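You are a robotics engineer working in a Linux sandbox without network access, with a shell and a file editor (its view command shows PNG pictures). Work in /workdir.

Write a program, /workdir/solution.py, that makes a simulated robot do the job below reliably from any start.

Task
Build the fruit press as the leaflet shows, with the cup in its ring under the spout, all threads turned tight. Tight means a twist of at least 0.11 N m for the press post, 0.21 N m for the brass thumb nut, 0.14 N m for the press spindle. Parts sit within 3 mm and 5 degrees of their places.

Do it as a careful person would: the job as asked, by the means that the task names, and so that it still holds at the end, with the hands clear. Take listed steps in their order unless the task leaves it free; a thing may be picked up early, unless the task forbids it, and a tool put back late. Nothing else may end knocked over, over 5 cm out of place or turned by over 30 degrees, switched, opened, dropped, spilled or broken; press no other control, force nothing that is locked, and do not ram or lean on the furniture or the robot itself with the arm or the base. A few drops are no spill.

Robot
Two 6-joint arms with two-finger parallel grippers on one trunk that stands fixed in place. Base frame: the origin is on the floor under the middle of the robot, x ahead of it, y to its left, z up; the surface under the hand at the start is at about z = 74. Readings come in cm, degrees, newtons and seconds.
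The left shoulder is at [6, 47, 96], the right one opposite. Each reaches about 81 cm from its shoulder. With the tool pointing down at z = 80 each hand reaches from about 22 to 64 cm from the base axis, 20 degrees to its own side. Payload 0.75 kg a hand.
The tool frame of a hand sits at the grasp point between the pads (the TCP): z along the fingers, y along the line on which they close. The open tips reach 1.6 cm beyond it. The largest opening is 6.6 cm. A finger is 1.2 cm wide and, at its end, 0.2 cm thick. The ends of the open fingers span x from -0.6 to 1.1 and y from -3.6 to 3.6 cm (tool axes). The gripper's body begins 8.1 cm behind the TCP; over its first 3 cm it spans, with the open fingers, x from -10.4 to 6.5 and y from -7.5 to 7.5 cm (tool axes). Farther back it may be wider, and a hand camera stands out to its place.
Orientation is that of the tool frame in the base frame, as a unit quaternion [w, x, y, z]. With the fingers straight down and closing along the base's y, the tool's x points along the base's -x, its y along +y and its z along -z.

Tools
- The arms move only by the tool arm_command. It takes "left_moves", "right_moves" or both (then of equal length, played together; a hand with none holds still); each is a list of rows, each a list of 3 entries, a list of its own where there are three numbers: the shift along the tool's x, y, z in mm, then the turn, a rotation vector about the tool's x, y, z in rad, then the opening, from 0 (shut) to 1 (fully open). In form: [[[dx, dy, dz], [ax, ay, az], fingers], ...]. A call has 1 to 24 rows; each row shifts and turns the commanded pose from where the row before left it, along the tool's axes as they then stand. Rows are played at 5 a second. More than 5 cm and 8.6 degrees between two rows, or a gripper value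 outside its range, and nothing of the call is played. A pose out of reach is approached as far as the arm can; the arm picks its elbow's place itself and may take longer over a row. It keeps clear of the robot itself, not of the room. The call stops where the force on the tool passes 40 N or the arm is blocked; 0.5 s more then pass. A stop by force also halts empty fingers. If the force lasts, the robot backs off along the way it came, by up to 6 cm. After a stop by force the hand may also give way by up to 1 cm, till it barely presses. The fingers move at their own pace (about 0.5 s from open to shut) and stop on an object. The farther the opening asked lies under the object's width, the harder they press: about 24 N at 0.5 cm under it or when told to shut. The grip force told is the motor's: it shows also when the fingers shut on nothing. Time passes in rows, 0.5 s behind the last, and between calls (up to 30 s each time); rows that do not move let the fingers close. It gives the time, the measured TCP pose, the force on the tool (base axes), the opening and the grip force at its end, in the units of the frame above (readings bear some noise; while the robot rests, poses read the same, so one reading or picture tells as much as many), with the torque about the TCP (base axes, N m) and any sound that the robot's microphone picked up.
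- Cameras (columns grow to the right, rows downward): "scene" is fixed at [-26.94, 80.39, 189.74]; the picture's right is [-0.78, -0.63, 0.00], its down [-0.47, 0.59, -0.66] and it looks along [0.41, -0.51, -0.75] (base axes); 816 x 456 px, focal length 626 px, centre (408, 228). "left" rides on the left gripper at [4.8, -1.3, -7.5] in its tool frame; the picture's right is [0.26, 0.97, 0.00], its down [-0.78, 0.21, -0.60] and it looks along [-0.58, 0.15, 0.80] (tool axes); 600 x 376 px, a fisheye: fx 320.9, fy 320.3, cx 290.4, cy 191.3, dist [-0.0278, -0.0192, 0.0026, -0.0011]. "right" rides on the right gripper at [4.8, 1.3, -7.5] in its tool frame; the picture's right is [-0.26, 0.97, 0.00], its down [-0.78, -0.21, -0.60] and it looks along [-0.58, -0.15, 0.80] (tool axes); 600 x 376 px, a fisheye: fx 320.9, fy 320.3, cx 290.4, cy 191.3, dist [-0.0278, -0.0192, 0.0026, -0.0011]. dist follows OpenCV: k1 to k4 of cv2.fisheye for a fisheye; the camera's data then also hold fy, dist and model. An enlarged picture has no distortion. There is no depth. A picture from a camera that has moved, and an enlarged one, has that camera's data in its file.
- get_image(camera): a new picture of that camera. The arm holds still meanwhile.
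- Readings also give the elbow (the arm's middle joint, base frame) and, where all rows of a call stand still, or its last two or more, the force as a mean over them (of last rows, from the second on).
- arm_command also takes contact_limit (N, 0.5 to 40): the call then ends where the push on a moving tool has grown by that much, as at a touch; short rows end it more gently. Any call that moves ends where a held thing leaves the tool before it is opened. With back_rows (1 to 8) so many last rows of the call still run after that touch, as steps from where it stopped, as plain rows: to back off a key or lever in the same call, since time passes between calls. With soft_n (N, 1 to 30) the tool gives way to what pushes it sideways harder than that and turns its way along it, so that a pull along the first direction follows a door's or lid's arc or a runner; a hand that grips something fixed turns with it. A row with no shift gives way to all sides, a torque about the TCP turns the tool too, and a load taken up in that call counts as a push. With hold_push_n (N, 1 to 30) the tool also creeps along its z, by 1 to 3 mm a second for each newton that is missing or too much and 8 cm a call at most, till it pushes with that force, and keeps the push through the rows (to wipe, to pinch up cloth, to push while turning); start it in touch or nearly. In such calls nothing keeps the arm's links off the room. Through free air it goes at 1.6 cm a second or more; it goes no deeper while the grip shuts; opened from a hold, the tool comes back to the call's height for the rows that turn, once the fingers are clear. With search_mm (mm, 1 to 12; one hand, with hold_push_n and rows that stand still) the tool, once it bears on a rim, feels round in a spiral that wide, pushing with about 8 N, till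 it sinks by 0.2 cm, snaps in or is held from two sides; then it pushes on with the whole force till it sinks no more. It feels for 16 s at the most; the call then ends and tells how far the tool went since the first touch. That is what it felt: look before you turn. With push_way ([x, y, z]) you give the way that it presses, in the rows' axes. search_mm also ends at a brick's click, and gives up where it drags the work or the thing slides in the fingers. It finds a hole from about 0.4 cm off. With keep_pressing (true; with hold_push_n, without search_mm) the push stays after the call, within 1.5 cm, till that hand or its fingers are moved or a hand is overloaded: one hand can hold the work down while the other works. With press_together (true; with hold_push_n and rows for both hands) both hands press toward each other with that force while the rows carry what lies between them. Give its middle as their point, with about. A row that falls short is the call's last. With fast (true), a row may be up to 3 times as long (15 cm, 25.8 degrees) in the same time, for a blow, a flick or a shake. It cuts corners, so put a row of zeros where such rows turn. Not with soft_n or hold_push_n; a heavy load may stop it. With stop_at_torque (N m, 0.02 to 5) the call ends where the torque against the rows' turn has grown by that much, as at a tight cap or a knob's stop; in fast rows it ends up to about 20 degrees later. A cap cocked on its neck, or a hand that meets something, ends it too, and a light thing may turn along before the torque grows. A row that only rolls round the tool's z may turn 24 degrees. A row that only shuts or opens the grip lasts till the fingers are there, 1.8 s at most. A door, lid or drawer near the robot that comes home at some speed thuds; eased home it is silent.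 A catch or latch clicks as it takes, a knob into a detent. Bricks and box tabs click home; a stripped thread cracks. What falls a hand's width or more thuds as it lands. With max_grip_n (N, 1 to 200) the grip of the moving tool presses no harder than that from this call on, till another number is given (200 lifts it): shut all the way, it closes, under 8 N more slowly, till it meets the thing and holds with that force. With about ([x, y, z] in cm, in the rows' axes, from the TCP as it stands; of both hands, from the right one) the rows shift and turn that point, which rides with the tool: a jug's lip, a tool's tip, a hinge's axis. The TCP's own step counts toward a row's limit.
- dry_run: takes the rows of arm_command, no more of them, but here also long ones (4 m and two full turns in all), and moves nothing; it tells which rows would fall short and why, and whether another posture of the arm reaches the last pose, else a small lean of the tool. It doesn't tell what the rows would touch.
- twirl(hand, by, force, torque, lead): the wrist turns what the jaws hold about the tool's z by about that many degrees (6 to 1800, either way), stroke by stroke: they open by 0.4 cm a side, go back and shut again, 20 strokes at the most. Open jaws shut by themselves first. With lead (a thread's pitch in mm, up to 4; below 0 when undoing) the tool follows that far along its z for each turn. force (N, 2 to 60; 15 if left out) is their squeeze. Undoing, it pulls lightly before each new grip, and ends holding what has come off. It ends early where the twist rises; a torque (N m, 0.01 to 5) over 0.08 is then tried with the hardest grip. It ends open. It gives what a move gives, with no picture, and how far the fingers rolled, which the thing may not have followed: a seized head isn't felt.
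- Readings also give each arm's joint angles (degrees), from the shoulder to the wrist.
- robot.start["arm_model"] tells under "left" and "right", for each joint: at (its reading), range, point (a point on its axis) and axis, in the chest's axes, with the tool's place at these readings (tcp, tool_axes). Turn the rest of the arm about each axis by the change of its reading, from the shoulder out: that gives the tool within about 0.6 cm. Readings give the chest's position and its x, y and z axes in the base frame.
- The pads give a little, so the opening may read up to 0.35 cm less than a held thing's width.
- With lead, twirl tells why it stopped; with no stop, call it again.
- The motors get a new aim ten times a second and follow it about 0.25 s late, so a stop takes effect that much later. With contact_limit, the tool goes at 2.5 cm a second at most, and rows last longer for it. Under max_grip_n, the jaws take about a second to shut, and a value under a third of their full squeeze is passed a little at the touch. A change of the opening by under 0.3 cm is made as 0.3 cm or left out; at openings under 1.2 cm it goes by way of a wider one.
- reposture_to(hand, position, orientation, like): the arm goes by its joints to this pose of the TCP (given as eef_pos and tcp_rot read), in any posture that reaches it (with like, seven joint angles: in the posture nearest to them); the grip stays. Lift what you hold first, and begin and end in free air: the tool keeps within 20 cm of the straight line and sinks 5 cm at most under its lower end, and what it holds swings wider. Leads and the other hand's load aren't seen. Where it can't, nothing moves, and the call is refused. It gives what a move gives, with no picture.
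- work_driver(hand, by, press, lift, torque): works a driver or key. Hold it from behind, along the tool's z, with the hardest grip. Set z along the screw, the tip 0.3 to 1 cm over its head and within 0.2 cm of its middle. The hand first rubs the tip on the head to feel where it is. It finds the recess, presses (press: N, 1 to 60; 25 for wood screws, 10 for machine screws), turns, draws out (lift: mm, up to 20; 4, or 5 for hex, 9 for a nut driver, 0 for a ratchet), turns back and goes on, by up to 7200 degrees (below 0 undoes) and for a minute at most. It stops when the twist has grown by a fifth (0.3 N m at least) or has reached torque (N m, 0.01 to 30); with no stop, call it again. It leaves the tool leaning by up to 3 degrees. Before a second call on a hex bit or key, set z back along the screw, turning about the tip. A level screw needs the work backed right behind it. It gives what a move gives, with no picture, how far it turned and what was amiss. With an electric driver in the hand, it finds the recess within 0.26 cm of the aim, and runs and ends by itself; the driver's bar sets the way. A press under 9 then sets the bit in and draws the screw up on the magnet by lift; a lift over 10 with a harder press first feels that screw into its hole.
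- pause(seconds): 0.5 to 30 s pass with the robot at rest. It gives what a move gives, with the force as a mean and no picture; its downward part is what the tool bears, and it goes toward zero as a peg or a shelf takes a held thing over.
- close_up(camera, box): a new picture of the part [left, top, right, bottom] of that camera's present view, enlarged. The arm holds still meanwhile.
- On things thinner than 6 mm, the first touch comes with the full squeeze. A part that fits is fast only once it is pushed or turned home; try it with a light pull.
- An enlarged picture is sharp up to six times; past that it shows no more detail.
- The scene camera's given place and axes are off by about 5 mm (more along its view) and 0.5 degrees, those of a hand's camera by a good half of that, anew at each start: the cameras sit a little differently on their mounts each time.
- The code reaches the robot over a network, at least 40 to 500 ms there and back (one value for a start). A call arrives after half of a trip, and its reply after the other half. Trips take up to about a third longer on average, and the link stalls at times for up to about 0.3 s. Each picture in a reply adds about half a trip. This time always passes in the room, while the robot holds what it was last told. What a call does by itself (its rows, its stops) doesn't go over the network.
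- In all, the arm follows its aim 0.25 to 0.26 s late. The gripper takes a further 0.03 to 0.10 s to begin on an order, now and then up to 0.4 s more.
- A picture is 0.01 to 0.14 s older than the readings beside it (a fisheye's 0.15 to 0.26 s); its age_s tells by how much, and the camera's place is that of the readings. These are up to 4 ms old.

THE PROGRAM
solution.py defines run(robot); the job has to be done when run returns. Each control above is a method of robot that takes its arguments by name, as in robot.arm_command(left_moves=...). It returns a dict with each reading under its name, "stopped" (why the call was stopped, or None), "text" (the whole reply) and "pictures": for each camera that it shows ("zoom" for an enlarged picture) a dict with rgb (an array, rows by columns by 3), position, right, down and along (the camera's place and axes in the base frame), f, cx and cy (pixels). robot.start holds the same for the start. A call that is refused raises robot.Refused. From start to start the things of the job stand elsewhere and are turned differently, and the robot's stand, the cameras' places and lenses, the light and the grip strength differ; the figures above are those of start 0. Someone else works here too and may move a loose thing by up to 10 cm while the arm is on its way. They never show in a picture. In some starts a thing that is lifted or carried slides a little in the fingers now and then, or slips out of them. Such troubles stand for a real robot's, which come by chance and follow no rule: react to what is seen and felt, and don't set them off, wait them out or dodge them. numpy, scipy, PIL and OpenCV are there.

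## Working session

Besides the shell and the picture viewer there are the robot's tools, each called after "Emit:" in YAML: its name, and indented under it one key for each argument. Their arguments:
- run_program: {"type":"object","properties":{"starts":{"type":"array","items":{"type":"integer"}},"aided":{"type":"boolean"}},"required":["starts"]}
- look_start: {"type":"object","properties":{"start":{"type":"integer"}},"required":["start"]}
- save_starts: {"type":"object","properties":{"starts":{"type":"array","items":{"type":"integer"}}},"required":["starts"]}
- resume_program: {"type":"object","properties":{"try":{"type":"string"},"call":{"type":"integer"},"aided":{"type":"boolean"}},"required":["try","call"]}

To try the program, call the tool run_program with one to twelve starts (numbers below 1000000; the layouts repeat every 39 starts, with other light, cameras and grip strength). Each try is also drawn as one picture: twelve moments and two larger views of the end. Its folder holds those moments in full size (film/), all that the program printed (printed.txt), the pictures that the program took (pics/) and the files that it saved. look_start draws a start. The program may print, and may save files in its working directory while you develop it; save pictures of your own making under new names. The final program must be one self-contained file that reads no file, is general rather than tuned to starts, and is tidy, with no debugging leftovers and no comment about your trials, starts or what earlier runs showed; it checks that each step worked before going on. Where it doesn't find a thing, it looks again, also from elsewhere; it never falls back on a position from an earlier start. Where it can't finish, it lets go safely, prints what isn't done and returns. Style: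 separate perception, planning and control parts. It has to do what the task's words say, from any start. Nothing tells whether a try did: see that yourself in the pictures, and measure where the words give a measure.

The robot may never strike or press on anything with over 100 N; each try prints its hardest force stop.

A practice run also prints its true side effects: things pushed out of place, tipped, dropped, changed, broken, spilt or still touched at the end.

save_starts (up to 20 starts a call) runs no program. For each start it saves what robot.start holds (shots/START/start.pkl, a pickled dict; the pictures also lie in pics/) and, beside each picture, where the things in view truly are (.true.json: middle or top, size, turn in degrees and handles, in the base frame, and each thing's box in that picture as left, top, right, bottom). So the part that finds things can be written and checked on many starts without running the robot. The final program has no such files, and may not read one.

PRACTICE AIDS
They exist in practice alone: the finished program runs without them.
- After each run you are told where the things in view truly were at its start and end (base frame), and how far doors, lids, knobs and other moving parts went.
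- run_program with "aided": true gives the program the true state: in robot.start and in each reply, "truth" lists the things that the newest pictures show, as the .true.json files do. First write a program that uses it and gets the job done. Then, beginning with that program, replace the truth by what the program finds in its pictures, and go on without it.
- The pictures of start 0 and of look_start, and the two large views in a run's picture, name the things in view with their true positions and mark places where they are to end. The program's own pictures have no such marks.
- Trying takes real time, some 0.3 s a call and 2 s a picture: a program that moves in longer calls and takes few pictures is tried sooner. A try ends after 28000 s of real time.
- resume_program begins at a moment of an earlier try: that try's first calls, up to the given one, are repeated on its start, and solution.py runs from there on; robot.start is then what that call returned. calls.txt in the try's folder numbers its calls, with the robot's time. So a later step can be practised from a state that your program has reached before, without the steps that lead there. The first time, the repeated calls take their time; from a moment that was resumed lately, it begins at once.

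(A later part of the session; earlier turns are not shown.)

```bash
cd /workdir && cat src/e_scene.py
```

```text
# ======================================================================================================================
# Perception: what is where
# ======================================================================================================================

class Part:
    """A thing of the job. It stands free at a pose, or has a seat in a rack or the press, or is held in a hand.

    If it is missing, it has only the pose at which it was last seen; if it had been in a hand, it may have fallen."""

    def __init__(self, name, shape):
        self.name, self.shape = name, shape
        self.pose = self.rack = self.seat = self.target = self.taken_at = self.last_seen = None
        self.fallen = False

    @property
    def solids(self):
        return [] if self.pose is None else placed(self.pose, self.shape.solids)


class Top(namedtuple("Top", "level low high")):
    """A level area, between its lowest and highest corner."""

    def has(self, place):
        return (self.low < place[:2]).all() and (place[:2] < self.high).all()

    def around(self, place, within):
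        return self._replace(low=np.maximum(self.low, place[:2] - within), high=np.minimum(self.high, place[:2] + within))


class World:
    """All that is known about the bench."""

    def __init__(self, calibration):
        self.calibration = calibration
        self.base = Part("base", BASE)
        self.stave_rack, self.post_rack = Part("stave rack", STAVE_RACK), Part("post rack", POST_RACK)
        self.staves = self._racked("stave", STAVE, self.stave_rack, STAVE_SEATS)
        self.posts = self._racked("post", POST, self.post_rack, POST_SEATS)
        self.nuts = self._racked("nut", NUT, self.post_rack, NUT_SEATS)
        self.hoop, self.ram, self.yoke = Part("hoop", HOOP), Part("ram", RAM), Part("yoke", YOKE)
        self.spindle, self.cup, self.leaflet = Part("spindle", SPINDLE), Part("cup", CUP), Part("leaflet", LEAFLET)
        self.loose = [self.stave_rack, self.post_rack, self.hoop, self.ram, self.yoke, self.cup, self.leaflet, self.spindle]
        self.parts = [self.base, *self.loose, *self.staves, *self.posts, *self.nuts]
        self.surveyed = False

    @staticmethod
    def _racked(name, shape, rack, seats):
        parts = [Part(f"{name} {k + 1}", shape) for k in range(len(seats))]
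        for part, seat in zip(parts, seats):
            part.rack, part.seat = rack, seat
        return parts

    @property
    def press(self):
        return self.calibration.press

    def contents(self, rack):
        return [part for part in self.parts if part.rack is rack]

    def shape_of(self, part, without=None):
        """A part's shape with whatever stands in it."""
        return part.shape.joined([(inner.shape, inner.seat) for inner in self.contents(part) if inner is not without])

    def put(self, part, frame):
        part.pose = frame
        for inner in self.contents(part):
            inner.pose = None if frame is None else frame @ inner.seat

    def build_in(self, part, seat, target):
        part.rack, part.seat, part.pose, part.target = self.base, seat, self.press @ seat, target

    def take_out(self, part, frame):
        """Takes note that a part is in no seat, but has this pose."""
        part.rack = part.seat = part.target = None
        self.put(part, frame)

    def settle(self, part, frame, target):
        """Takes note of where a part is seen, in its place or not."""
        self.take_out(part, frame)
        if target.holds(part.shape, inv(self.press) @ frame):
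            self.build_in(part, inv(self.press) @ frame, target)

    def lose(self, part, frame):
        part.last_seen, part.fallen = frame, part.taken_at is not None
        self.take_out(part, None)

    @property
    def missing(self):
        return [part for part in self.parts if part.last_seen is not None]

    def seated(self, target):
        return next((part for part in self.parts if part.target is target), None)

    def supply(self, shape):
        """The parts of a shape that are still to be built in; one that has come out of its rack goes first."""
        parts = [part for part in self.parts if part.shape is shape and not part.target]
        return [part for part in parts if not part.rack][:1] or parts

    def has_twin(self, part, frame):
        """Whether another part of the same shape already fills much of the room that a part would take at a pose."""
        twins = Solids([solid for other in self.parts if other.shape is part.shape and other is not part for solid in other.solids])
        return np.mean(twins.clearance(moved(frame, balls_in(part.shape.solids)[:, :3])[:, None], 0, 1) < 0.3) > 0.3

    def vacancy(self, part, rest=np.eye(4)):
        """The test whether a part, in one of its rests, could be at a pose without being deep in another part."""
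        others, balls = Solids(self.part_solids([part, *self.contents(part)])), balls_in(placed(rest, self.shape_of(part).solids))
        return lambda frame: (others.clearance(moved(frame, balls[:, :3])[None], balls[:, 3], 1)[0] > -1.3
                              and not self.has_twin(part, frame @ rest))

    def part_solids(self, without=()):
        self.put(self.base, self.press)
        return [solid for part in self.parts if part not in without for solid in part.solids]

    def tops(self):
        """The level tops on which loose parts may rest, the bench first."""
        middle = self.press[:2, 3]
        tops = [Top(TABLE, middle - [25, 63], middle + [40, 63]), Top(TABLE + BOARD_TOP, middle - [19, 17], middle + [13, 17])]
        if self.surveyed:
            racks = [corners_of(rack.solids[0]) for rack in (self.stave_rack, self.post_rack)]
            tops += [Top(rack[:, 2].max(), rack[:, :2].min(0) - 2, rack[:, :2].max(0) + 2) for rack in racks]
            tops.append(Top(TABLE + SLOT_TOP, middle - 10, middle + 10))
        return tops

    def obstacles(self, without=()):
        """Everything that an arm has to keep off, with all the room that parts not yet found might fill."""
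        x, y = self.press[:2, 3]
        solids = room_solids(self.press) + self.part_solids(without)
        solids += [tube(17, (0, 14), frame=standing(*part.last_seen[:2, 3], TABLE)) for part in self.missing]
        if not self.surveyed:
            solids.append(block((0, 200), both(200), (0, TABLE + 17)))
        if self.leaflet.pose is None:
            solids.append(block((x + 17, 200), (y - 60, y + 5), (0, TABLE + 27)))
        return solids


Finding = namedtuple("Finding", "pose support share")
NOTHING = Finding(np.eye(4), 0.0, 0.0)
LEAFLET_YAWS = np.arange(-40, 41, 2.0)
UPRIGHT, LYING = spread([0.6, 0.6, 0.12], [0.3, 0.3, 3]), spread([0.6, 0.6, 0.5], [10, 6, 4])
LEANING = spread([0.8, 0.8, 0.5], [11, 11, 4])

# The support at which a part counts as found, and at which a likeness is worth a closer look.
FOUND, FAINT = 0.42, 0.22

# How far a load may be from where the fingers took it, ever wider: its slide, its lean toward a pad and its swing.
LOAD_DOUBTS = (0.25, 1.2, 3), (0.3, 1.2, 7), (0.6, 3, 14), (0.8, 5, 25)


def footprint(picture, top):
    """The middle and half sizes of the piece of a top that a picture shows, or None."""
    cells = np.stack(grid(*(np.arange(top.low[i], top.high[i] + 1, 2.0) for i in (0, 1)), top.level + 2), 1)
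    cells = cells[picture.shows(np.eye(4), cells), :2]
    return ((cells.min(0) + cells.max(0)) / 2, np.ptp(cells, axis=0) / 2 + 3) if len(cells) > 12 else None


def finding_in(picture, shape, guess, doubt):
    """How well a shape, fitted near a guess, agrees with the edges and colours of one picture."""
    fit = fit_shape([picture], shape, guess, doubt)
    share = fit.seen / len(shape.edges)
    colour = min(colour_shares(picture, shape, fit.pose).values(), default=0)
    return Finding(fit.pose, fit.support * min(1, 0.2 + colour), share * (fit.seen >= 20))


def confirmed(pictures, shape, guess, doubt):
    """Fits a shape in each picture by itself, as the cameras' poses disagree a little, and blends what they find."""
    findings = [finding_in(picture, shape, guess, doubt) for picture in pictures]
    supports, shares = np.array([finding[1:] for finding in findings]).T
    weights = shares * supports ** 4 + 1e-9
    twist = weights @ to_twist(inv(guess) @ np.array([finding.pose for finding in findings])) / weights.sum()
    return Finding(guess @ from_twist(twist), shares ** 2 @ supports / ((shares ** 2).sum() + 0.02), shares.sum())


def find_shape(pictures, shape, tops, vacant=lambda frame: True, doubt=UPRIGHT, yaws=None):
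    """The vacant pose on one of some tops at which a shape agrees best with some pictures."""
    leads, spots = [], np.array([point for _, point in shape.spots])
    for picture, top in itertools.product(pictures, tops):
        area = footprint(picture, top)
        leads += [(score, frame, picture) for score, frame in (likely_places(picture, shape, area, yaws, top.level) if area else ())
                  if top.has(frame[:3, 3]) and picture.shows(frame, spots).mean() > 0.25 and vacant(frame)]
    findings = [finding_in(picture, shape, guess, doubt) for _, guess, picture in sorted(leads, key=lambda lead: -lead[0])[:10]]
    distinct = []
    for finding in sorted(findings, key=lambda finding: -finding.support * finding.share / (finding.share + 0.1)):
        if len(distinct) < 3 and all(norm(finding.pose[:3, 3] - other[:3, 3]) > 1.5 for other in distinct):
            distinct.append(finding.pose)
    return max((confirmed(pictures, shape, guess, doubt) for guess in distinct), key=lambda found: found.support, default=NOTHING)


class Eyes:
    """Takes pictures with the hands' cameras and keeps the calibration and the world up to date with them."""

    def __init__(self, robot, world, arms):
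        self.robot, self.world, self.arms, self.calibration = robot, world, arms, world.calibration
        self.zoom = Zoom(robot.start["pictures"]["left"])
        self.scene = self.press_in_scene = None

    def _aim(self, picture, without=()):
        """Gives a picture its camera's true pose and all that may hide something from it, but for some parts."""
        without = [inner for part in without for inner in (part, *self.world.contents(part))]
        if picture.anchored is None:
            picture.camera = self.arms[picture.hand].chain.camera(picture.joints)
        else:
            picture.camera = self.world.press @ picture.anchored
        picture.hiders = picture.robot_solids + room_solids(self.world.press)[1:2] + self.world.part_solids(without)
        picture.hiders += [solid for part, solids in picture.loads if part not in without for solid in solids]
        return picture

    def photograph(self, hand, points, margin=0.04, without=()):
        """An enlarged picture that holds some points."""
        arm, mount = self.arms[hand], self.arms[hand].chain.mount
        box = self.zoom.box_for(moved(inv(arm.tool @ mount), points), margin)
        picture = Picture(self.robot.close_up(camera=hand, box=box)["pictures"]["zoom"])
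        picture.hand, picture.joints, picture.anchored = hand, arm.joints, None
        for sign in (1, -1):
            picture.cover(moved(inv(mount), finger_corners(arm.width, sign, (1.7, -4.4, -5.6))), 0.012 * picture.focal)
        picture.robot_solids = [solid for other in self.arms.values() if other is not arm
                                for solid in other.solids]
        picture.loads = [(other.load, other.load_solids) for other in self.arms.values() if other.load]
        return self._aim(picture, without)

    def _from_scene(self, data):
        """A picture of the scene camera, with the arms covered up."""
        picture = Picture(data)
        for solid in (solid for arm in self.arms.values() for solid in arm.solids):
            picture.cover(moved(inv(picture.camera), corners_of(solid)), 1)
        picture.hand, picture.robot_solids, picture.loads = "scene", [], []
        return picture

    def overview(self, reply):
        """Finds the press roughly in the picture of the scene camera. Tells whether that worked."""
        self.scene = self._from_scene(reply["pictures"]["scene"])
        found = find_shape([self.scene], BASE, [Top(TABLE, (25, -25), (72, 35))], doubt=spread([1, 1, 0.3], [0.4, 0.4, 3]),
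                           yaws=np.arange(-20, 21, 4.0))
        if found.support > 0.25:
            self.calibration.expect(found.pose[:2, 3], 2.0 if found.support > 0.55 else 4.0)
        return found.support > 0.55

    def align_scene(self):
        """Measures where the scene camera takes the press to be, once the press's true place is known."""
        self.press_in_scene = press = self.world.press
        fit = fit_shape([self.overlook(press[:3, 3], 18)], BASE, press, spread([1.5, 1.5, 0.7], [0.4, 0.4, 1]))
        note("scene", support=fit.support, err=to_twist(inv(press) @ fit.pose))
        if fit.support > 0.5:
            self.press_in_scene = fit.pose

    def overlook(self, place, within):
        """An enlarged piece of the scene camera's view that shows the bench round a place."""
        points = corners_of(block(both(within), both(within), (0, within), standing(*place[:2], TABLE)))
        pixels = self.scene.pixels(moved(inv(self.scene.stated), points)).clip(0, self.scene.size).astype(int)
        box = [*pixels.min(0).tolist(), *pixels.max(0).tolist()]
        picture = self._from_scene(self.robot.close_up(camera="scene", box=box)["pictures"]["zoom"])
        picture.anchored = inv(self.press_in_scene) @ picture.stated
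        return picture

    def sight_press(self, hand):
        """Looks at the press and calibrates with it. Tells whether it was seen."""
        calibration, arm = self.calibration, self.arms[hand]
        doubt = calibration.doubt(hand, arm.joints)
        off = math.sqrt(np.trace(doubt[:3, :3])) + 10 * math.sqrt(np.trace(doubt[3:, 3:]))
        corners = [corners_of(solid) for solid in BASE.solids if off > 0.3 or solid[0][2, 3] > 2]
        picture = self.photograph(hand, moved(calibration.press, np.vstack(corners)), 0.02 + min(0.3, off / 50), [self.world.base])
        fit = fit_shape([picture], BASE, calibration.press, 2 * doubt)
        if fit.support < 0.7 and off > 0.25:
            area, yaws = (calibration.press[:3, 3], min(30, 3 + 2 * off)), yaw_of(calibration.press) + np.arange(-9, 10, 3.0)
            leads = [lead for lift in (-3, -1.5, 0, 1.5, 3) for lead in likely_places(picture, BASE, area, yaws, TABLE + lift, 0.4, 2)]
            fits = [fit_shape([picture], BASE, guess, spread(1, 3)) for _, guess in sorted(leads, key=lambda lead: -lead[0])[:3]]
            fit = max([fit, *fits], key=lambda fit: fit.support * (fit.seen >= 60))
        note("press", hand, off=off, support=fit.support, seen=fit.seen, err=to_twist(inv(calibration.press) @ fit.pose) * [1, 1, 1, 57, 57, 57], show=(picture, BASE, fit.pose), quiet=off < 0.3 and fit.support > 0.7)
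        if fit.seen < 60 or fit.support < (0.7 if off > 0.25 else 0.55):
            return False
        calibration.add(hand, arm.joints, inv(picture.camera) @ fit.pose, fit.information)
        return True

    def at_press(self, hand, part, points):
        """A close picture of a part by the press, its camera anchored to the rest of the press as it shows there."""
        world, picture = self.world, self.photograph(hand, points, 0.15, [self.world.base])
        shape, doubt = world.shape_of(world.base, part), self.calibration.doubt(hand, picture.joints)
        picture.hiders += part.solids
        fit = fit_shape([picture], shape, world.press, 3 * doubt)
        note("anchor", hand, support=fit.support, seen=fit.seen, err=to_twist(inv(world.press) @ fit.pose) * [1, 1, 1, 57, 57, 57], show=(picture, shape, fit.pose))
        if fit.seen >= 40 and fit.support > 0.45:
            seen = inv(picture.camera) @ fit.pose
            if fit.support > 0.6:
                self.calibration.add(hand, picture.joints, seen, fit.information)
            picture.anchored = inv(seen)
        return picture

    def measure(self, part, pictures, guess, doubts):
        """The pose of a part that is about where it is guessed to be, or None. A wider doubt has to pay off."""
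        pictures, fit = [self._aim(picture, [part]) for picture in pictures], None
        for doubt in doubts:
            if fit is None or fit.support < 0.75:
                wider = fit_shape(pictures, part.shape, guess, doubt)
                fit = wider if fit is None or (wider.support > fit.support + 0.05 and wider.seen > 0.7 * fit.seen) else fit
        for picture in pictures:
            note("measure", part.name, picture.hand, support=fit.support, seen=fit.seen, err=to_twist(inv(guess) @ fit.pose) * [1, 1, 1, 57, 57, 57], show=(picture, part.shape, fit.pose))
        return fit.pose if fit.seen >= 12 and fit.support > part.shape.least_support else None

    def measure_load(self, arm, pictures):
        """Measures how a hand holds its load. Tells whether the load was seen."""
        guess, pads = arm.load_pose, arm.tool @ shift(PAD_MIDDLE, 0, 1.0)
        seen = self.measure(arm.load, pictures, guess, [spread_about(guess, pads, [slide, 0.1, slide], [lean, swing, 1.2])
                                                        for slide, lean, swing in LOAD_DOUBTS])
        if seen is not None:
            arm.in_tool = inv(arm.tool) @ seen
        return seen is not None

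    def locate(self, hand, part):
        """Looks closely at a part, and at the rack that it stands in. Tells whether it is still about there."""
        world = self.world
        picture = self.photograph(hand, moved(part.pose, part.shape.corners), 0.25 if part.rack else 0.1)
        if part.rack:
            stages = [(part.rack, world.shape_of(part.rack), [0.6, 0.6, 0.12], [0.3, 0.3, 3]),
                      (part, part.shape, [0.1, 0.1, 0.05], [1.5, 1.5, 2])]
        elif lean_of(part.pose) < 20:
            stages = [(part, part.shape, [0.6, 0.6, 0.12], [1, 1, 3])]
        else:
            stages = [(part, part.shape, [0.4, 0.4, 0.08], [1, 1, 3])]
        for seen, shape, shifts, degrees in stages:
            doubt = spread_about(seen.pose, pose(moved(seen.pose, seen.shape.middle)), shifts, degrees)
            fit = fit_shape([self._aim(picture, [seen])], shape, seen.pose, doubt)
            note("locate", seen.name, support=fit.support, colour=colour_shares(picture, seen.shape, fit.pose, 4).get(seen.shape.telltale, 1), seen=fit.seen, err=to_twist(inv(seen.pose) @ fit.pose) * [1, 1, 1, 57, 57, 57], show=(picture, shape, fit.pose))
            telltale = colour_shares(picture, seen.shape, fit.pose, 4).get(seen.shape.telltale, 1) if lean_of(fit.pose) < 45 else 1
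            if fit.seen < 12 or fit.support < seen.shape.least_support - 0.05 or telltale < 0.5:
                return False
            world.put(seen, fit.pose)
        return True

    def locate_load(self, arm, holder):
        """The pose at which one hand's camera sees the other hand's load, or None."""
        guess, part = holder.load_pose, holder.load
        picture = self.photograph(arm.hand, moved(guess, part.shape.corners), 0.1)
        return self.measure(part, [picture], guess, [spread_about(guess, holder.tool, shifts, degrees)
                                                     for shifts, degrees in ((0.3, 2), (0.5, 5))])

    def scan(self, hand):
        """A wide picture of what lies beyond the fingers."""
        return self.photograph(hand, moved(self.arms[hand].chain.camera(self.arms[hand].joints), [(-0.65, -1.1, 1), (0.65, 0.2, 1)]), 0)

    def search(self, part, pictures, near=None, guesses=()):
        """The best likeness of a loose part in some pictures: at a guessed pose, near a place or anywhere."""
        world = self.world
        tops = [top if near is None else top.around(near, 16) for top in world.tops()]
        pictures = [self._aim(picture, [part]) for picture in pictures]
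        findings = [confirmed(pictures, part.shape, guess, spread([0.4, 0.4, 0.4], [2, 2, 3])) for guess in guesses]
        if part is world.spindle:
            findings.append(self._racked_spindle(pictures))
        else:
            findings += [find_shape(pictures, world.shape_of(part), tops if world.surveyed else tops[:1], world.vacancy(part), doubt,
                                    LEAFLET_YAWS if part is world.leaflet else None) for doubt in (UPRIGHT, LEANING)[:1 + part.fallen]]
        rests = [(rest, 1.0) for rest in part.shape.rests if world.surveyed or part is world.spindle]
        for rest, weight in rests + [(rest, 0.85) for rest in part.shape.overturns if part.fallen]:
            found = find_shape(pictures, part.shape.laid(rest), tops, world.vacancy(part, rest), LYING)
            findings.append(Finding(found.pose @ rest, weight * found.support, found.share))
        note("search", part.name, supports=np.array([f.support for f in findings]))
        found = max((found for found in findings if not world.has_twin(part, found.pose)), key=lambda found: found.support, default=NOTHING)
        note("found", at=found.pose[:3, 3], yaw=yaw_of(found.pose), lean=lean_of(found.pose), show=(pictures[-1], part.shape, found.pose) if world.surveyed else None)
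        return found

    def _racked_spindle(self, pictures):
        if self.world.post_rack.pose is None:
            return NOTHING
        upright, doubt = self.world.post_rack.pose @ SPINDLE_SEAT, spread([0.4, 0.4, 0.15], [1, 1, 10])
        picture = max(pictures, key=lambda picture: picture.shows(upright, SPINDLE.edges[:, :3]).sum())
        turned = [finding_in(picture, SPINDLE, upright @ turn("z", yaw), doubt) for yaw in range(0, 180, 20)]
        return confirmed(pictures, SPINDLE, max(turned, key=lambda found: found.support).pose, doubt)
```

```bash
cd /workdir && cat dev/harness.py dev/e30.py; ls runs/045_start225 runs/045_start225/state | head -60
```

```text
"""dev: logging proxy. exec'd after the src modules."""
import pickle,time,os,glob,json
class Logged:
    def __init__(s,robot,base=0):
        s.__dict__.update(_r=robot,calls=[],start=robot.start,Refused=robot.Refused,base=base,t=robot.start.get('t',0),last=robot.start)
    def __getattr__(s,name):
        if name.startswith('_'): raise AttributeError(name)
        f=getattr(s._r,name)
        def call(**kw):
            r=f(**kw); e={k:v for k,v in r.items() if k!='pictures'}
            e['pictures']={c:{**p,'rgb':cv2.imencode('.png',p['rgb'],[cv2.IMWRITE_PNG_COMPRESSION,1])[1]} for c,p in (r.get('pictures') or {}).items()}
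            s.calls.append(name); s.t=r.get('t',s.t); s.last=r
            with open('calls.pkl','ab') as o: pickle.dump((name,kw,e),o)
            if r.get('stopped'): print(' STOP',s.n,r['stopped'].split('): ')[-1].replace('the force on the tool passed its limit at','F').replace('the ','')[:22],end='; ')
            if r.get('heard'): print(' HEARD',s.n,r['heard'],end='; ')
            return r
        return call
    @property
    def n(s): return s.base+len(s.calls)
def read_calls(folder):
    out=[]
    with open(folder+'/calls.pkl','rb') as f:
        while True:
            try: out.append(pickle.load(f))
            except EOFError: return out
def unpack(e): return {**e,'pictures':{c:{**p,'rgb':cv2.imdecode(p['rgb'],1)} for c,p in e['pictures'].items()}}
NOTE={'robot':None,'k':0,'save':True,'all':False}
def note(*words,show=None,quiet=False,**values):
    r=NOTE['robot']; f=lambda v:('%.2f'%v if isinstance(v,float) else str(v.round(2) if isinstance(v,np.ndarray) else v))
    line=f"[{r.n if r else ''}] "+' '.join(map(str,words))+' '+' '.join(k+'='+f(v) for k,v in values.items())
    if show is not None and NOTE['save']:
        NOTE['k']+=1; os.makedirs('show',exist_ok=True); pic=show[0]; im=pic.rgb.copy()
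        for shape,frame in zip(show[1::2],show[2::2]):
            P=shape.outline(moved(inv(frame),pic.camera[:3,3]))[0]; P=P[pic.shows(frame,P,shape.solids)]
            for u in pic.pixels(moved(inv(pic.camera)@frame,P)): cv2.circle(im,tuple(np.round(u*16).astype(int).tolist()),14,(0,255,255),-1,cv2.LINE_AA,4)
        cv2.drawContours(im,cv2.findContours(pic.covered,cv2.RETR_EXTERNAL,cv2.CHAIN_APPROX_SIMPLE)[0],-1,(255,0,255),1)
        cv2.imwrite('show/%04d_%s.jpg'%(r.n if r else NOTE['k'],'_'.join(map(str,words)).replace(' ','')),im[...,::-1],[cv2.IMWRITE_JPEG_QUALITY,88])
    if NOTE['save']:
        with open('notes.txt','a') as o: o.write(line+'\n')
    if NOTE['all']: print(line)
def save_state(job,name):
    r=job.robot
    class P(pickle.Pickler):
        def persistent_id(s,o):
            if o is r: return 'robot'
            if isinstance(o,Zoom): return 'zoom'
            for k,v in globals().items():
                if isinstance(v,Shape) and v is o: return k
            if isinstance(o,Target):
                for k,(_,t) in enumerate(STEPS):
                    if t is o: return k
        def reducer_override(s,o):
            if type(o).__name__ in ('Job','Arm','World','Eyes','Part','Calibration','Chain'): return (dict,(),None,None,iter({**o.__dict__,'__cls':type(o).__name__}.items()))
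            if isinstance(o,Picture) and o is not job.eyes.scene: return (type(None),())
            if isinstance(o,Picture): return (dict,(),None,None,iter({'__cls':'Picture',**{k:getattr(o,k) for k in ('stated','focal','centre','size')}}.items()))
            if isinstance(o,tuple) and hasattr(o,'_fields'): return (dict,([('__nt',type(o).__name__),('v',list(o))],))
            return NotImplemented
    os.makedirs('state',exist_ok=True)
    with open(f'state/{r.n}_{name}.pkl','wb') as f: P(f).dump(job)
def load_state(path,robot):
    class U(pickle.Unpickler):
        def persistent_load(s,k): return STEPS[k][1] if isinstance(k,int) else robot if k=='robot' else Zoom(pickle.load(open('/workdir/shots/0/start.pkl','rb'))['pictures']['left']) if k=='zoom' else globals()[k]
    memo={}
    def fix(o):
        if id(o) in memo: return memo[id(o)]
        if isinstance(o,dict) and '__cls' in o:
            n=memo[id(o)]=object.__new__(globals()[o['__cls']]); n.__dict__.update({k:fix(v) for k,v in o.items() if k!='__cls'}); return n
        if isinstance(o,dict) and '__nt' in o: return globals()[o['__nt']](*map(fix,o['v']))
        if isinstance(o,dict): n=memo[id(o)]={}; n.update({k:fix(v) for k,v in o.items()}); return n
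        if isinstance(o,list): n=memo[id(o)]=[]; n.extend(map(fix,o)); return n
        return o
    root=U(open(path,'rb')).load(); return fix(root)
def true_things(reply):
    t=reply['truth']; t=t.get('scene',t) if isinstance(t,dict) else t
    return t['things'] if isinstance(t,dict) else t
def put_truth(W,things):
    by={}
    for o in things: by.setdefault(o['name'],[]).append(o)
    for name,p in (('basket hoop',W.hoop),('pressing ram',W.ram),('press yoke',W.yoke),('enamel juice cup',W.cup)):
        if name in by: o=by[name][0]; W.put(p,standing(*o['centre'][:2],74,o['yaw']+(0 if name!='basket hoop' else 0)))
    if len(by.get('oak stave',[]))==10: W.put(W.stave_rack,standing(*np.mean([o['centre'] for o in by['oak stave']],0)[:2],74,by['oak stave'][0]['yaw']))
    if 'press post' in by: o=by['press post'][0]; W.put(W.post_rack,standing(*o['centre'][:2],74,o['yaw'])@shift(10.5))
def pack_picture(p):
    d={k:v for k,v in p.__dict__.items() if k not in('light','colours','rgb','covered','loads')}
    return d,cv2.imencode('.png',p.rgb,[cv2.IMWRITE_PNG_COMPRESSION,1])[1],cv2.imencode('.png',p.covered)[1]
def unpack_picture(t):
    p=object.__new__(Picture); p.__dict__.update(t[0]); p.rgb=cv2.imdecode(t[1],1); p.covered=cv2.imdecode(t[2],0)
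    p.light=cv2.GaussianBlur((p.rgb/np.float32(128))**np.float32(2.2),(0,0),0.8); return p
def dump_case(tag,pictures,**kw):
    if NOTE['save']:
        os.makedirs('cases',exist_ok=True); r=NOTE['robot']
        pickle.dump(dict(kw,pictures=[pack_picture(p) for p in pictures]),open('cases/%04d_%s.pkl'%(r.n,tag.replace(' ','')),'wb'))
def load_case(path):
    c=pickle.load(open(path,'rb')); c['pictures']=[unpack_picture(t) for t in c['pictures']]; return c
_measure=Eyes.measure
def _dumping_measure(s,part,pictures,guess,*a,**k):
    out=_measure(s,part,pictures,guess,*a,**k); arm=[x for x in s.arms.values() if x.load is part]
    dump_case(('held_' if arm else 'placed_')+part.name,pictures,guess=guess,args=a,out=out,tool=arm[0].tool if arm else None,press=s.world.press); return out
Eyes.measure=_dumping_measure
class Replay:
    class Refused(Exception): pass
    class End(Exception): pass
    def __init__(s,folder,n): s.log=read_calls(folder); s.n=n; s.last=unpack(s.log[n-1][2]); s.start=s.last
    def __getattr__(s,name):
        if name.startswith('_'): raise AttributeError(name)
        def call(**kw):
            if s.n>=len(s.log) or s.log[s.n][0]!=name: raise s.End(f'{s.n} {name}')
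            s.n+=1; s.last=unpack(s.log[s.n-1][2]); return s.last
        return call
def replay(folder,state):
    path=glob.glob(folder+'/state/'+state+'*')[0]
    r=NOTE['robot']=Replay(folder,int(os.path.basename(path).split('_')[0])); return r,load_state(path,r)
import traceback
def tr(robot,name):
    if 'truth' not in robot.last: return None
    o=[o for o in true_things(robot.last) if o['name']==name]
    return (o[0]['centre'],o[0]['yaw'],o[0]['tilt']) if o else None
_run,_install,_survey=run,Job.install,Job.survey
def _timed(f,name):
    def g(job,*a):
        t=job.robot.t; n=name(*a)
        try: f(job,*a)
        except Exception as e:
            print('\n FAIL',n,job.robot.n,end=' '); save_state(job,'stuck'+n)
            if not isinstance(e,(Stuck,job.robot.Refused)): print(traceback.format_exc()[-1100:])
            raise
        print(n,'%d'%(job.robot.t-t),end='; '); save_state(job,n); note('DONE',n)
    return g
Job.install=_timed(_install,lambda s,t:t.name.replace('stave at ','s').replace(' degrees','').replace(' ',''))
Job.survey=_timed(_survey,lambda:'survey')
def run(robot):
    NOTE['robot']=robot=Logged(robot); t0=time.process_time()
    _run(robot); print('\ncalls',robot.n,'cpu %d'%(time.process_time()-t0))
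runs/045_start225:
calls.pkl
calls.txt
cases
film
film.png
notes.txt
pics
printed.txt
show
solution.py
state

runs/045_start225/state:
101_s54.pkl
120_s18.pkl
140_s-18.pkl
163_s-54.pkl
184_s-90.pkl
206_s-126.pkl
227_s-162.pkl
252_s162.pkl
278_s126.pkl
304_s90.pkl
338_hoop.pkl
362_ram.pkl
476_leftpost.pkl
613_rightpost.pkl
659_yoke.pkl
77_survey.pkl
794_leftnut.pkl
906_rightnut.pkl
910_stuckspindle.pkl
914_stuckspindle.pkl
918_stuckspindle.pkl
922_stuckspindle.pkl
926_stuckspindle.pkl
930_stuckspindle.pkl
```

```bash
cd /workdir && cat src/f_planning.py
```

```text
# ======================================================================================================================
# Planning: free paths, viewpoints and grasps
# ======================================================================================================================

TAKING_GAP, SWEEP_GAP, RELEASE_GAP, LIFT = 0.55, 0.5, 0.3, 2.8
HANDOVER_COST, RELAY_COST, AWKWARD = 3.0, 9.0, 7.0


class Stuck(Exception):
    """A step cannot be done the way it was tried."""


class Space:
    """The room that one arm has among some solids, with some openings and perhaps a load (solids in the tool's frame)."""

    OWN = Solids([PLATFORM])

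    def __init__(self, chain, solids, opening=FULL_OPENING, load=()):
        self.chain, self.solids, self.body = chain, Solids(solids), body_balls(chain.hand) + [0, 0, 0, 0.2]
        self.groups = [*map(finger_balls, np.atleast_1d(opening)), self.body]
        self.groups += [balls_in(load)] if load else []

    def clearance(self, joints, enough=3.0):
        """How far the arm keeps from everything in each posture; far below zero where it cannot take the posture.

        The robot goes by its drawing when it keeps a hand off its own platform."""
        result = np.full(len(joints), -9.0)
        able = joint_room(joints) > -3
        if able.any():
            elbow, wrist, tool = self.chain.frames(joints[able])
            links = np.concatenate([moved(frame, np.outer(np.linspace(*ends, 6), UP))
                                    for frame, ends in ((elbow, (-20, 0)), (wrist, (-25, -3)))], 1)
            sets = [(moved(tool, balls[:, :3]), balls[:, 3]) for balls in self.groups] + [(links, 3.5)]
            drawn = moved(DRAWN[self.chain.hand].tool(joints[able]), self.body[:, :3]), self.body[:, 3]
            result[able] = np.min([self.solids.clearance(*balls, enough) for balls in sets] + [self.OWN.clearance(*drawn, enough)], 0)
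        return result

    def route(self, start, goal, margin=2.5, upright=None, keep=0.85):
        """A joint path that keeps the margin, or near its ends some share of the room that they have; or None.

        On the way an axis of the tool may have to stay about upright."""
        ends = np.array([start, goal])
        places, rooms = self.chain.tool(ends)[:, :3, 3], self.clearance(ends, margin)

        def leans(path):
            return np.zeros(len(path)) if upright is None else np.arccos((self.chain.tool(path)[:, 2, :3] @ upright).clip(-1, 1))

        def free(path):
            away = norm(self.chain.tool(path)[:, None, :3, 3] - places, axis=2)
            needed = np.minimum((rooms - (1 - keep) * np.abs(rooms) - 0.1 + 0.18 * keep * away).min(1), margin - 0.1)
            return (self.clearance(path, margin) >= needed) & (leans(path) < leans(ends).max() + 0.35)

        def leg(first, second):
            return np.linspace(first, second, 2 + int(np.abs((second - first) * [1, 1, 1, 0.4, 0.4, 0.25]).max() / 1.2))

        if free(leg(start, goal)).all():
            return leg(start, goal)
        random = np.random.default_rng(0)
        lifted = [self.chain.joints_for(shift(z=rise) @ tool @ shift(z=-back))
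                  for tool in self.chain.tool(ends) for rise, back in ((4, 0), (9, 0), (0, 5), (7, 5), (15, 8))]
        blends = [start + (goal - start) * share for share in (0, 0.3, 0.7, 1)]
        raised = [q + [0, -back, -up, 0, 0, 0] for q in blends for back, up in ((12, -5), (25, -8), (40, -15), (15, 15))]
        loose = start + (goal - start) * random.random((40, 1)) + random.normal([0, -25, 5, 0, 0, 0], 18, (40, 6))
        nodes = np.vstack([lifted, raised, loose])
        if upright is not None:
            tools = self.chain.tool(np.vstack([np.linspace(start, goal, 7)[1:-1], raised, loose[:20]]))
            nodes = np.vstack([nodes, self.chain.joints_for(np.array([righted(tool, upright) for tool in tools]))])
        nodes = nodes[joint_room(nodes) > 0]
        nodes = np.vstack([ends, nodes[free(nodes)]])
        lengths = norm((nodes[:, None] - nodes) * [1, 1, 0.8, 0.3, 0.4, 0.3], axis=2) + 6
        checked = {}
        while len(checked) < 250:
            order = shortest_way(lengths)
            if not order:
                break
            for pair in zip(order, order[1:]):
                if pair not in checked:
                    checked[pair] = free(leg(*nodes[list(pair)])).all()
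                if not checked[pair]:
                    lengths[pair] = lengths[pair[::-1]] = np.inf
                    break
            else:
                return np.vstack([leg(nodes[i], nodes[j]) for i, j in zip(order, order[1:])])
        return None


def righted(tool, axis):
    """A tool pose, turned about its TCP by as little as it takes for an axis of the tool to point up."""
    across = np.cross(axis, tool[2, :3])
    return tool @ from_twist([0, 0, 0, *(across / (norm(across) + 1e-9) * math.atan2(norm(across), axis @ tool[2, :3]))])


def shortest_way(lengths):
    """The nodes on the shortest way from node 0 to node 1."""
    costs, before = lengths[0].copy(), np.zeros(len(lengths), int)
    for _ in range(5):
        through = costs[:, None] + lengths
        before = np.where(through.min(0) < costs, through.argmin(0), before)
        costs = np.minimum(costs, through.min(0))
    order = [1] if np.isfinite(costs[1]) else []
    while order and order[0] != 0:
        order.insert(0, int(before[order[0]]))
    return order


def viewpoints(space, target, distances, margin=3.0):
    """Postures in which the hand's camera has a point in clear view beyond the fingers, and their distances."""
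    swing, tilt, roll, distance = grid(np.arange(-75, 76, 25), np.arange(0, 61, 12), np.arange(-150, 151, 30), distances)
    tools = pointing((0, 0, 0), space.chain.bearing_to(target) + swing, tilt, roll)
    sight = np.array([-0.1, 0.05 * space.chain.side, 1.0])
    tools[:, :3, 3] = target - np.einsum("nij,nj->ni", tools[:, :3, :3], space.chain.mount[:3, 3] + np.outer(distance, sight))
    joints = space.chain.joints_for(tools)
    able = np.flatnonzero(joint_room(joints) > 3)
    able = able[space.clearance(joints[able], margin) >= margin]
    return joints[able], distance[able]


def side_view(space, present, points, hiders, other_eye, across, avoid=()):
    """A posture from which a hand's camera sees some points well: from another side than another eye does, as nearly
    as may be along a line across, and not from the places to avoid."""
    target, hiders = points.mean(0), Solids(hiders)
    postures = np.vstack([present, viewpoints(space, target, (24, 32), 5.0)[0]])
    cameras = space.chain.camera(postures)
    sights, other = cameras[:, :3, 3] - target, (other_eye - target) / norm(other_eye - target)
    ways = sights / norm(sights, axis=1, keepdims=True)
    merits = 40 * norm(np.cross(ways, other), axis=1).clip(None, 0.85) + 30 * np.abs(ways @ across).clip(None, 0.65)
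    merits -= 0.7 * norm(sights, axis=1) + 0.08 * np.abs(postures - present).max(1)
    for place in avoid:
        merits -= 2 * (12 - norm(cameras[:, :3, 3] - place, axis=1)).clip(0)
    ahead = moved(inv(cameras[0]), target)
    in_view = ahead[2] > 15 and abs(ahead[0]) < 0.55 * ahead[2] and -0.95 < ahead[1] / ahead[2] < -0.1
    merits[0] += 8 if in_view and space.clearance(present[None], 4.0)[0] >= 4 else -np.inf
    best = np.argsort(-merits)[:120]
    merits = merits[best] - [50 * hiders.hide(camera[:3, 3], points).mean() for camera in cameras[best]]
    note("side view", merit=merits.max(), stay=best[merits.argmax()] == 0, sight=sights[best[merits.argmax()]], across=abs(ways[best[merits.argmax()]] @ across))
    return postures[best[merits.argmax()]] if np.isfinite(merits.max()) else None


def way_up(chain, joints, height):
    """A joint path that takes the fingers straight up, swinging them out only as far as the arm's reach asks."""
    tool, path = chain.tool(joints), [joints]
    bearing, tilt = chain.bearing_to(tool[:3, 3]), 0
    for z in np.arange(tool[2, 3] + 1, height + 1):
        for tilt in np.arange(tilt, 90, 1.0):
            swung = turn("z", bearing) @ turn("y", -tilt) @ turn("z", -bearing) @ tool
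            posture = chain.joints_for(pose((*tool[:2, 3], z), swung[:3, :3]))
            if posture[2] > 35 and posture[4] < 118:
                path.append(posture)
                break


def parking(hand):
    return DRAWN[hand].joints_for(pointing((30, 41 * SIDES[hand], 118), -14 * SIDES[hand], 10))


def posture_cost(joints):
    """Grows as a joint nears an end of its range or the arm straightens; endless where no room is left to correct."""
    room = joint_room(joints)
    return np.where(room < 3, np.inf, ((13 - room).clip(0) / 6) ** 2 + ((48 - joints[..., 2]).clip(0) / 14) ** 2)


def opening_for(width, gap):
    return min(FULL_OPENING, width + 2 * gap)


def grip_costs(chain, solids, grips, frames, away, gaps):
    """The cost of each grip on a part in each of some poses: the hand, with some gaps at its pads, comes and goes
    along its fingers, the part along a shift that leads away."""
    tools = frames @ np.array([grip.tool for grip in grips])[:, None]
    widths, costs = (np.array([grip[k] for grip in grips])[:, None] for k in (1, 2))
    postures = [chain.joints_for(tools @ shift(z=-back)) for back in (0, 2, 5)]
    ends = [postures[0], postures[2], chain.joints_for(pose(away) @ tools)]
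    costs = costs + np.max([posture_cost(joints) for joints in ends], 0) + 1.2 * (1 + tools[..., 2, 2])
    costs[np.ptp(ends, axis=0).max(-1) > 60] = np.inf
    for width in np.unique(widths):
        space, clear = Space(chain, solids, [opening_for(width, gap) for gap in gaps]), np.full(costs.shape, 0.6)
        for joints in postures:
            chosen = np.isfinite(costs) & (widths == width) & (clear > -0.1)
            clear[chosen] = np.minimum(clear[chosen], space.clearance(joints[chosen], 0.6))
        costs += np.where(clear > -0.1, ((0.6 - clear) / 0.4) ** 2 + 100 * (0.05 - clear).clip(0), np.inf)
    return costs


def other_hand(hand):
    return "left" if hand == "right" else "right"


def putting_costs(chain, solids, shape, grips, target):
    """The cost of each grip for each seat of a target and each way round that the part fits there.

    No joint may have to swing round while the part is led into its thread."""
    tools, costs = np.array([grip.tool for grip in grips])[:, None], []
    for seat, cost in zip(target.seats, target.costs):
        stages = [seat @ turn("z", -angle) @ shape.symmetries for angle in np.unique(np.linspace(0, target.lead_in, 4))]
        swing = np.ptp([chain.joints_for(frames @ tools) for frames in stages], axis=0).max(-1)
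        worst = np.max([grip_costs(chain, solids, grips, frames, target.way_out(seat), (0, RELEASE_GAP)) for frames in stages], 0)
        costs.append(np.where(swing < 120, cost + worst, np.inf))
    return np.stack(costs, 1)


def meeting(giver, taker, held, shape, costs, solids):
    """Where one hand, holding a part, can give it to the other, whose grips have some costs.

    Gives the cost of that, the giver's joints and the taker's grip, or None."""
    offers = []
    in_the_way = Solids(placed(held.tool, hand_solids(held.width, 2 * RELEASE_GAP))
                        + placed(held.tool @ shift(z=-3), hand_solids(held.width + 2 * RELEASE_GAP)))
    for k in np.argsort(costs)[:min(60, np.isfinite(costs).sum())]:
        grip = shape.grips[k]
        balls, tools = np.vstack([finger_balls(opening_for(grip.width, TAKING_GAP)), body_balls(taker.hand)]), shape.symmetries @ grip.tool
        room = np.min([in_the_way.clearance(moved(tools @ shift(z=-back), balls[:, :3]), balls[:, 3], 1.5) for back in (0, 3)], 0)
        offers += [Grip(tool, grip.width, costs[k] + 1.5 - free) for tool, free in zip(tools, room) if free > 0.3]
    offers = sorted(offers, key=lambda grip: grip.cost)[:150]
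    x, y, z, swing, tilt, roll = grid((29, 37), (-9, 0, 9), (106,), (-45, -20, 0, 20, 45), (5, 20, 35, 50, 65), (-75, -45, -20, 0, 20, 45, 75))
    tools = pointing(np.c_[x, y, z], swing - 60 * giver.side, tilt, roll)
    postures = giver.joints_for(tools)
    ease = posture_cost(postures) + posture_cost(giver.joints_for(tools @ shift(z=-5)))
    postures, frames, ease = postures[ease < 2], tools[ease < 2] @ inv(held.tool), ease[ease < 2]
    if not offers:
        return None
    takes = frames @ np.array([grip.tool for grip in offers])[:, None]
    totals = np.array([grip.cost for grip in offers])[:, None] + ease + 3 * (1 - np.abs(frames[:, 2, 2]))
    totals += np.maximum(posture_cost(taker.joints_for(takes)), posture_cost(taker.joints_for(takes @ shift(z=-5))))
    for offer, place in zip(*np.unravel_index(np.argsort(totals, axis=None)[:min(40, np.isfinite(totals).sum())], totals.shape)):
        giving = Space(giver, solids, held.width, placed(inv(held.tool), shape.solids))
        taking = Space(taker, solids + giver.solids(postures[place], held.width)[:2])
        if min(giving.clearance(postures[place][None]), taking.clearance(taker.joints_for(takes[offer, place])[None])) > 2:
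            return totals[offer, place], postures[place], offers[offer]
    return None


Way = namedtuple("Way", "part frames gap cost")
Pick = namedtuple("Pick", "cost hand part variant grip gap")


def ways_to_take(part):
    """The poses, for each grip and each way round, that a part has once the fingers have shut on it: as it stands,
    tipped by them, or, if it lies on its side, slewed about the place between them."""
    shape, tools = part.shape, np.array([grip.tool for grip in part.shape.grips])[:, None]
    frames = np.tile(part.pose @ shape.symmetries, (len(tools), 1, 1, 1))
    ways = [Way(part, frames, TAKING_GAP, 0)] + [Way(part, frames @ lean, TAKING_GAP, 1) for lean in shape.leans]
    pads = moved(frames @ tools, (PAD_MIDDLE, 0, 1.0))
    for slew in (*both(10), *both(20), *both(28)) if lean_of(part.pose) > 45 else ():
        ways.append(Way(part, pose(pads) @ turn("z", slew) @ pose(-pads) @ frames, TAKING_GAP + abs(slew) / 70, abs(slew) / 7))
    return ways


def plan_pick(world, parts, target, foreseen=()):
    """The hand, the part out of some alike and the grip with which a target is best served: straight, by way of the
    other hand, or else by setting the part down for a new grip. The hand also keeps off some foreseen solids."""
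    shape, target, picks, takes, puts = parts[0].shape, target.within(world.press), [], {}, {}
    ways, chains = [way for part in parts for way in ways_to_take(part)], world.calibration.chains
    for hand, chain in chains.items():
        takes[hand] = np.hstack([way.cost + grip_costs(chain, [*world.obstacles([way.part]), *foreseen], shape.grips,
                                                       way.frames, LIFT * UP, (0, way.gap)) for way in ways])
        puts[hand] = putting_costs(chain, world.obstacles(parts), shape, shape.grips, target).min((1, 2))
        puts[hand][puts[hand] > AWKWARD - 1] = np.inf

    def pick(hand, k, cost):
        way, turned = divmod(takes[hand][k].argmin(), len(shape.symmetries))
        part, frames, gap, _ = ways[way]
        return Pick(cost + takes[hand][k].min(), hand, part, inv(part.pose) @ frames[k, turned], shape.grips[k], gap)

    for hand in SIDES:
        k = (takes[hand].min(1) + puts[hand]).argmin()
        picks += [pick(hand, k, puts[hand][k]), pick(hand, takes[hand].min(1).argmin(), RELAY_COST)]
    for hand in SIDES:
        ease = takes[hand].min(1)
        for k in np.argsort(ease + np.random.default_rng(0).random(len(ease)))[:8]:
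            if ease[k] + HANDOVER_COST + puts[other_hand(hand)].min() < min(pick.cost for pick in picks):
                met = meeting(chains[hand], chains[other_hand(hand)], shape.grips[k], shape, puts[other_hand(hand)], world.obstacles(parts))
                picks += [pick(hand, k, HANDOVER_COST + met[0])] if met else []
    return min(picks, key=lambda pick: pick.cost)


def barred_later(world, part, target):
    """Whether a part will be much harder to take once the steps before its own are done."""
    before = itertools.takewhile(lambda step: step[1] is not target, STEPS)
    built = [solid for shape, earlier in before for solid in placed(world.press @ earlier.home, shape.solids)]
    return plan_pick(world, [part], target, built).cost > plan_pick(world, [part], target).cost + 2


def free_rests(world, part, near):
    """Spot by spot, from near a place on, the poses in which a part can rest on the bench or the board's front corners."""
    shape, solids, balls = part.shape, Solids(world.obstacles([part])), balls_in(part.shape.solids)
    ways = (turn("z", np.arange(0, 360, 15))[:, None] @ shape.stance @ shape.symmetries[::len(shape.symmetries) // 2]).reshape(-1, 4, 4)
    spots = world.press @ np.concatenate([standing(-12, both(8.5), BOARD_TOP), standing(*grid(range(-18, 28, 4), range(-56, 57, 4), 0))])
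    for spot in spots[np.argsort(norm(spots[:, :3, 3] - near, axis=1))]:
        frames = spot @ ways
        corners = moved(inv(world.press) @ frames, shape.corners)
        borne = corners[..., 0].min(1) > -20.5 if spot[2, 3] < TABLE + 0.5 else np.ptp(corners[..., :2], axis=1).max(1) < 6.5
        frames = frames[borne & (solids.clearance(moved(shift(z=1.3) @ frames, balls[:, :3]), balls[:, 3], 1.2) > 1.0)]
        if len(frames):
            yield frames


def plan_rest(world, chain, part, grip, target):
    """The pose at which a hand should set its load down: close by, or where a target is then served best; or None."""
    rests = []
    for frames in free_rests(world, part, chain.stand[:3, 3] * [0, 0 if target else 0.5, 0] + [32, 0, TABLE]):
        costs = grip_costs(chain, world.obstacles([part]), [grip], frames, LIFT * UP, (RELEASE_GAP,))[0]
        if costs.min() < AWKWARD:
            resting = Part(part.name, part.shape)
            resting.pose = frames[costs.argmin()]
            rests.append((costs.min() + (plan_pick(world, [resting], target).cost if target else 0), resting.pose))
        if len(rests) == 6 or (rests and rests[-1][0] < 3):
            break
    return min(rests, key=lambda rest: rest[0], default=(0, None))[1]


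class Sweep(namedtuple("Sweep", "merit hand hold tilt bearings")):
    """How a hand turns a round part: its tilt, and the bearings that it passes in one stroke, clockwise."""

    def tools(self, frames, bearings):
        """The fingers take hold a little higher the more they tilt, as their lower corners dip."""
        height = self.hold.height + np.interp(abs(self.tilt), (35, 50), (0, 0.15))
        return frames @ pinching((0, 0, height), bearings, self.tilt, self.hold.depth)


def nimble(joints):
    """Whether postures are far enough from the ends of the joints' ranges and from a straight elbow or wrist."""
    return (joint_room(joints) > 4) & (joints[..., 2] > 36) & (joints[..., 4] > 18)


def longest_run(able, joints):
    """The indices of the longest stretch of a round of postures that an arm can pass in one go."""
    runs = [[]]
    for k in np.tile(np.arange(len(able)), 2):
        if not able[k] or np.abs(joints[k] - joints[k - 1]).max() > 15:
            runs.append([])
        runs[-1] += [k] * int(able[k])
    return max(runs, key=len)


def plan_sweep(chain, solids, frames, hold):
    """The best way for an arm to turn a part that sinks from the first pose to the last."""
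    space, bearings, sweeps = Space(chain, solids, opening_for(hold.width, SWEEP_GAP)), np.arange(180, -180, -5.0), []
    for tilt in range(-70, 71, 5):
        sweep = Sweep(0, chain.hand, hold, tilt, bearings)
        postures = [chain.joints_for(sweep.tools(frame, bearings)) for frame in frames]
        able = nimble(np.array(postures)).all(0)
        for joints in postures:
            able[able] = space.clearance(joints[able], 0.3) >= 0.3
        run = longest_run(able, postures[0])
        if len(run) > 4:
            span = 5 * (len(run) - 1)
            sweeps.append(sweep._replace(merit=min(span, 200) - abs(tilt), bearings=bearings[run[0]] - np.arange(0, span + 1, 5)))
    return max(sweeps, default=None)


class Crank(namedtuple("Crank", "merit hand bearing tilt swing first span")):
    """How shut fingers push the spindle's bar round: their bearing and tilt, the share of their way round by which
    that bearing swings along, the azimuth at which a stroke begins and its span.

    The angles of a stroke count clockwise from its beginning; the bar runs some degrees ahead of the fingers."""

    RADIUS, DIP, AHEAD, HOP = 3.3, 1.2, 28, shift(z=3.5)

    @property
    def finger(self):
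        """The point of the tool that is level with the bar."""
        return PAD_MIDDLE, 0, FINGER_TIP - self.DIP / math.cos(math.radians(self.tilt))

    def tools(self, foot, angles):
        """The tool's poses at some angles of a stroke, for a spindle whose foot is at a given place."""
        azimuths = self.first - np.asarray(angles)
        places = moved(standing(*foot, azimuths), (self.RADIUS, 0, BAR_HEIGHT))
        return pinching(places, self.bearing + self.swing * (azimuths - self.bearing - 180), self.tilt, FINGER_TIP - self.finger[2])

    def angle_of(self, tool, foot):
        x, y, _ = moved(tool, self.finger) - foot
        return wrapped(self.first - math.degrees(math.atan2(y, x)) - self.span / 2) + self.span / 2

    def way_at(self, angle):
        """The direction in which fingers at an angle have to push the bar."""
        return turn("z", self.first - angle - self.AHEAD - 90)[:3, 0]

    def entry(self, chain, spindle):
        """An early angle at which the fingers can come down beside the bar of a spindle with this pose, and their room."""
        angles, space = np.arange(0, 180, 5), Space(chain, placed(spindle, SPINDLE.solids[2:]), 0)
        tools = self.tools(spindle[:3, 3], angles)
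        room = np.min([space.clearance(chain.joints_for(shift(z=rise) @ tools), 0.4) for rise in (0, 1, 2)], 0)
        best = (room - angles / 200).argmax()
        return angles[best], room[best]


def plan_crank(chain, solids, top, home):
    """The best way for an arm to crank the spindle, whose foot sinks from one place to another.

    A stroke has to leave the bar so that the next one can begin behind its other end."""
    bearing, cranks = chain.bearing_to(top), []
    high, low = Space(chain, solids + placed(pose(top), SPINDLE.solids[:2]), 0), Space(chain, solids, 0)
    for tilt, swing, early, span in itertools.product(range(0, 61, 5), (0, 0.12), (75, 90, 105, 115), (215, 235)):
        crank = Crank(-tilt - 20 * swing - early / 10 - span / 5, chain.hand, bearing, tilt, swing, bearing + 180 + early, span)
        angles = np.arange(0, span + 1, 5)
        postures = chain.joints_for(np.array([crank.tools(top, angles), crank.tools(home, angles), Crank.HOP @ crank.tools(top, angles)]))
        if nimble(postures).all() and min(high.clearance(postures[0]).min(), low.clearance(postures[1]).min()) > 0.2:
            start, room = crank.entry(chain, standing(*top, crank.first - span - crank.AHEAD + 5))
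            cranks += [crank._replace(merit=crank.merit + 100 * room)] if start == 0 else []
    return max(cranks, default=None)
```

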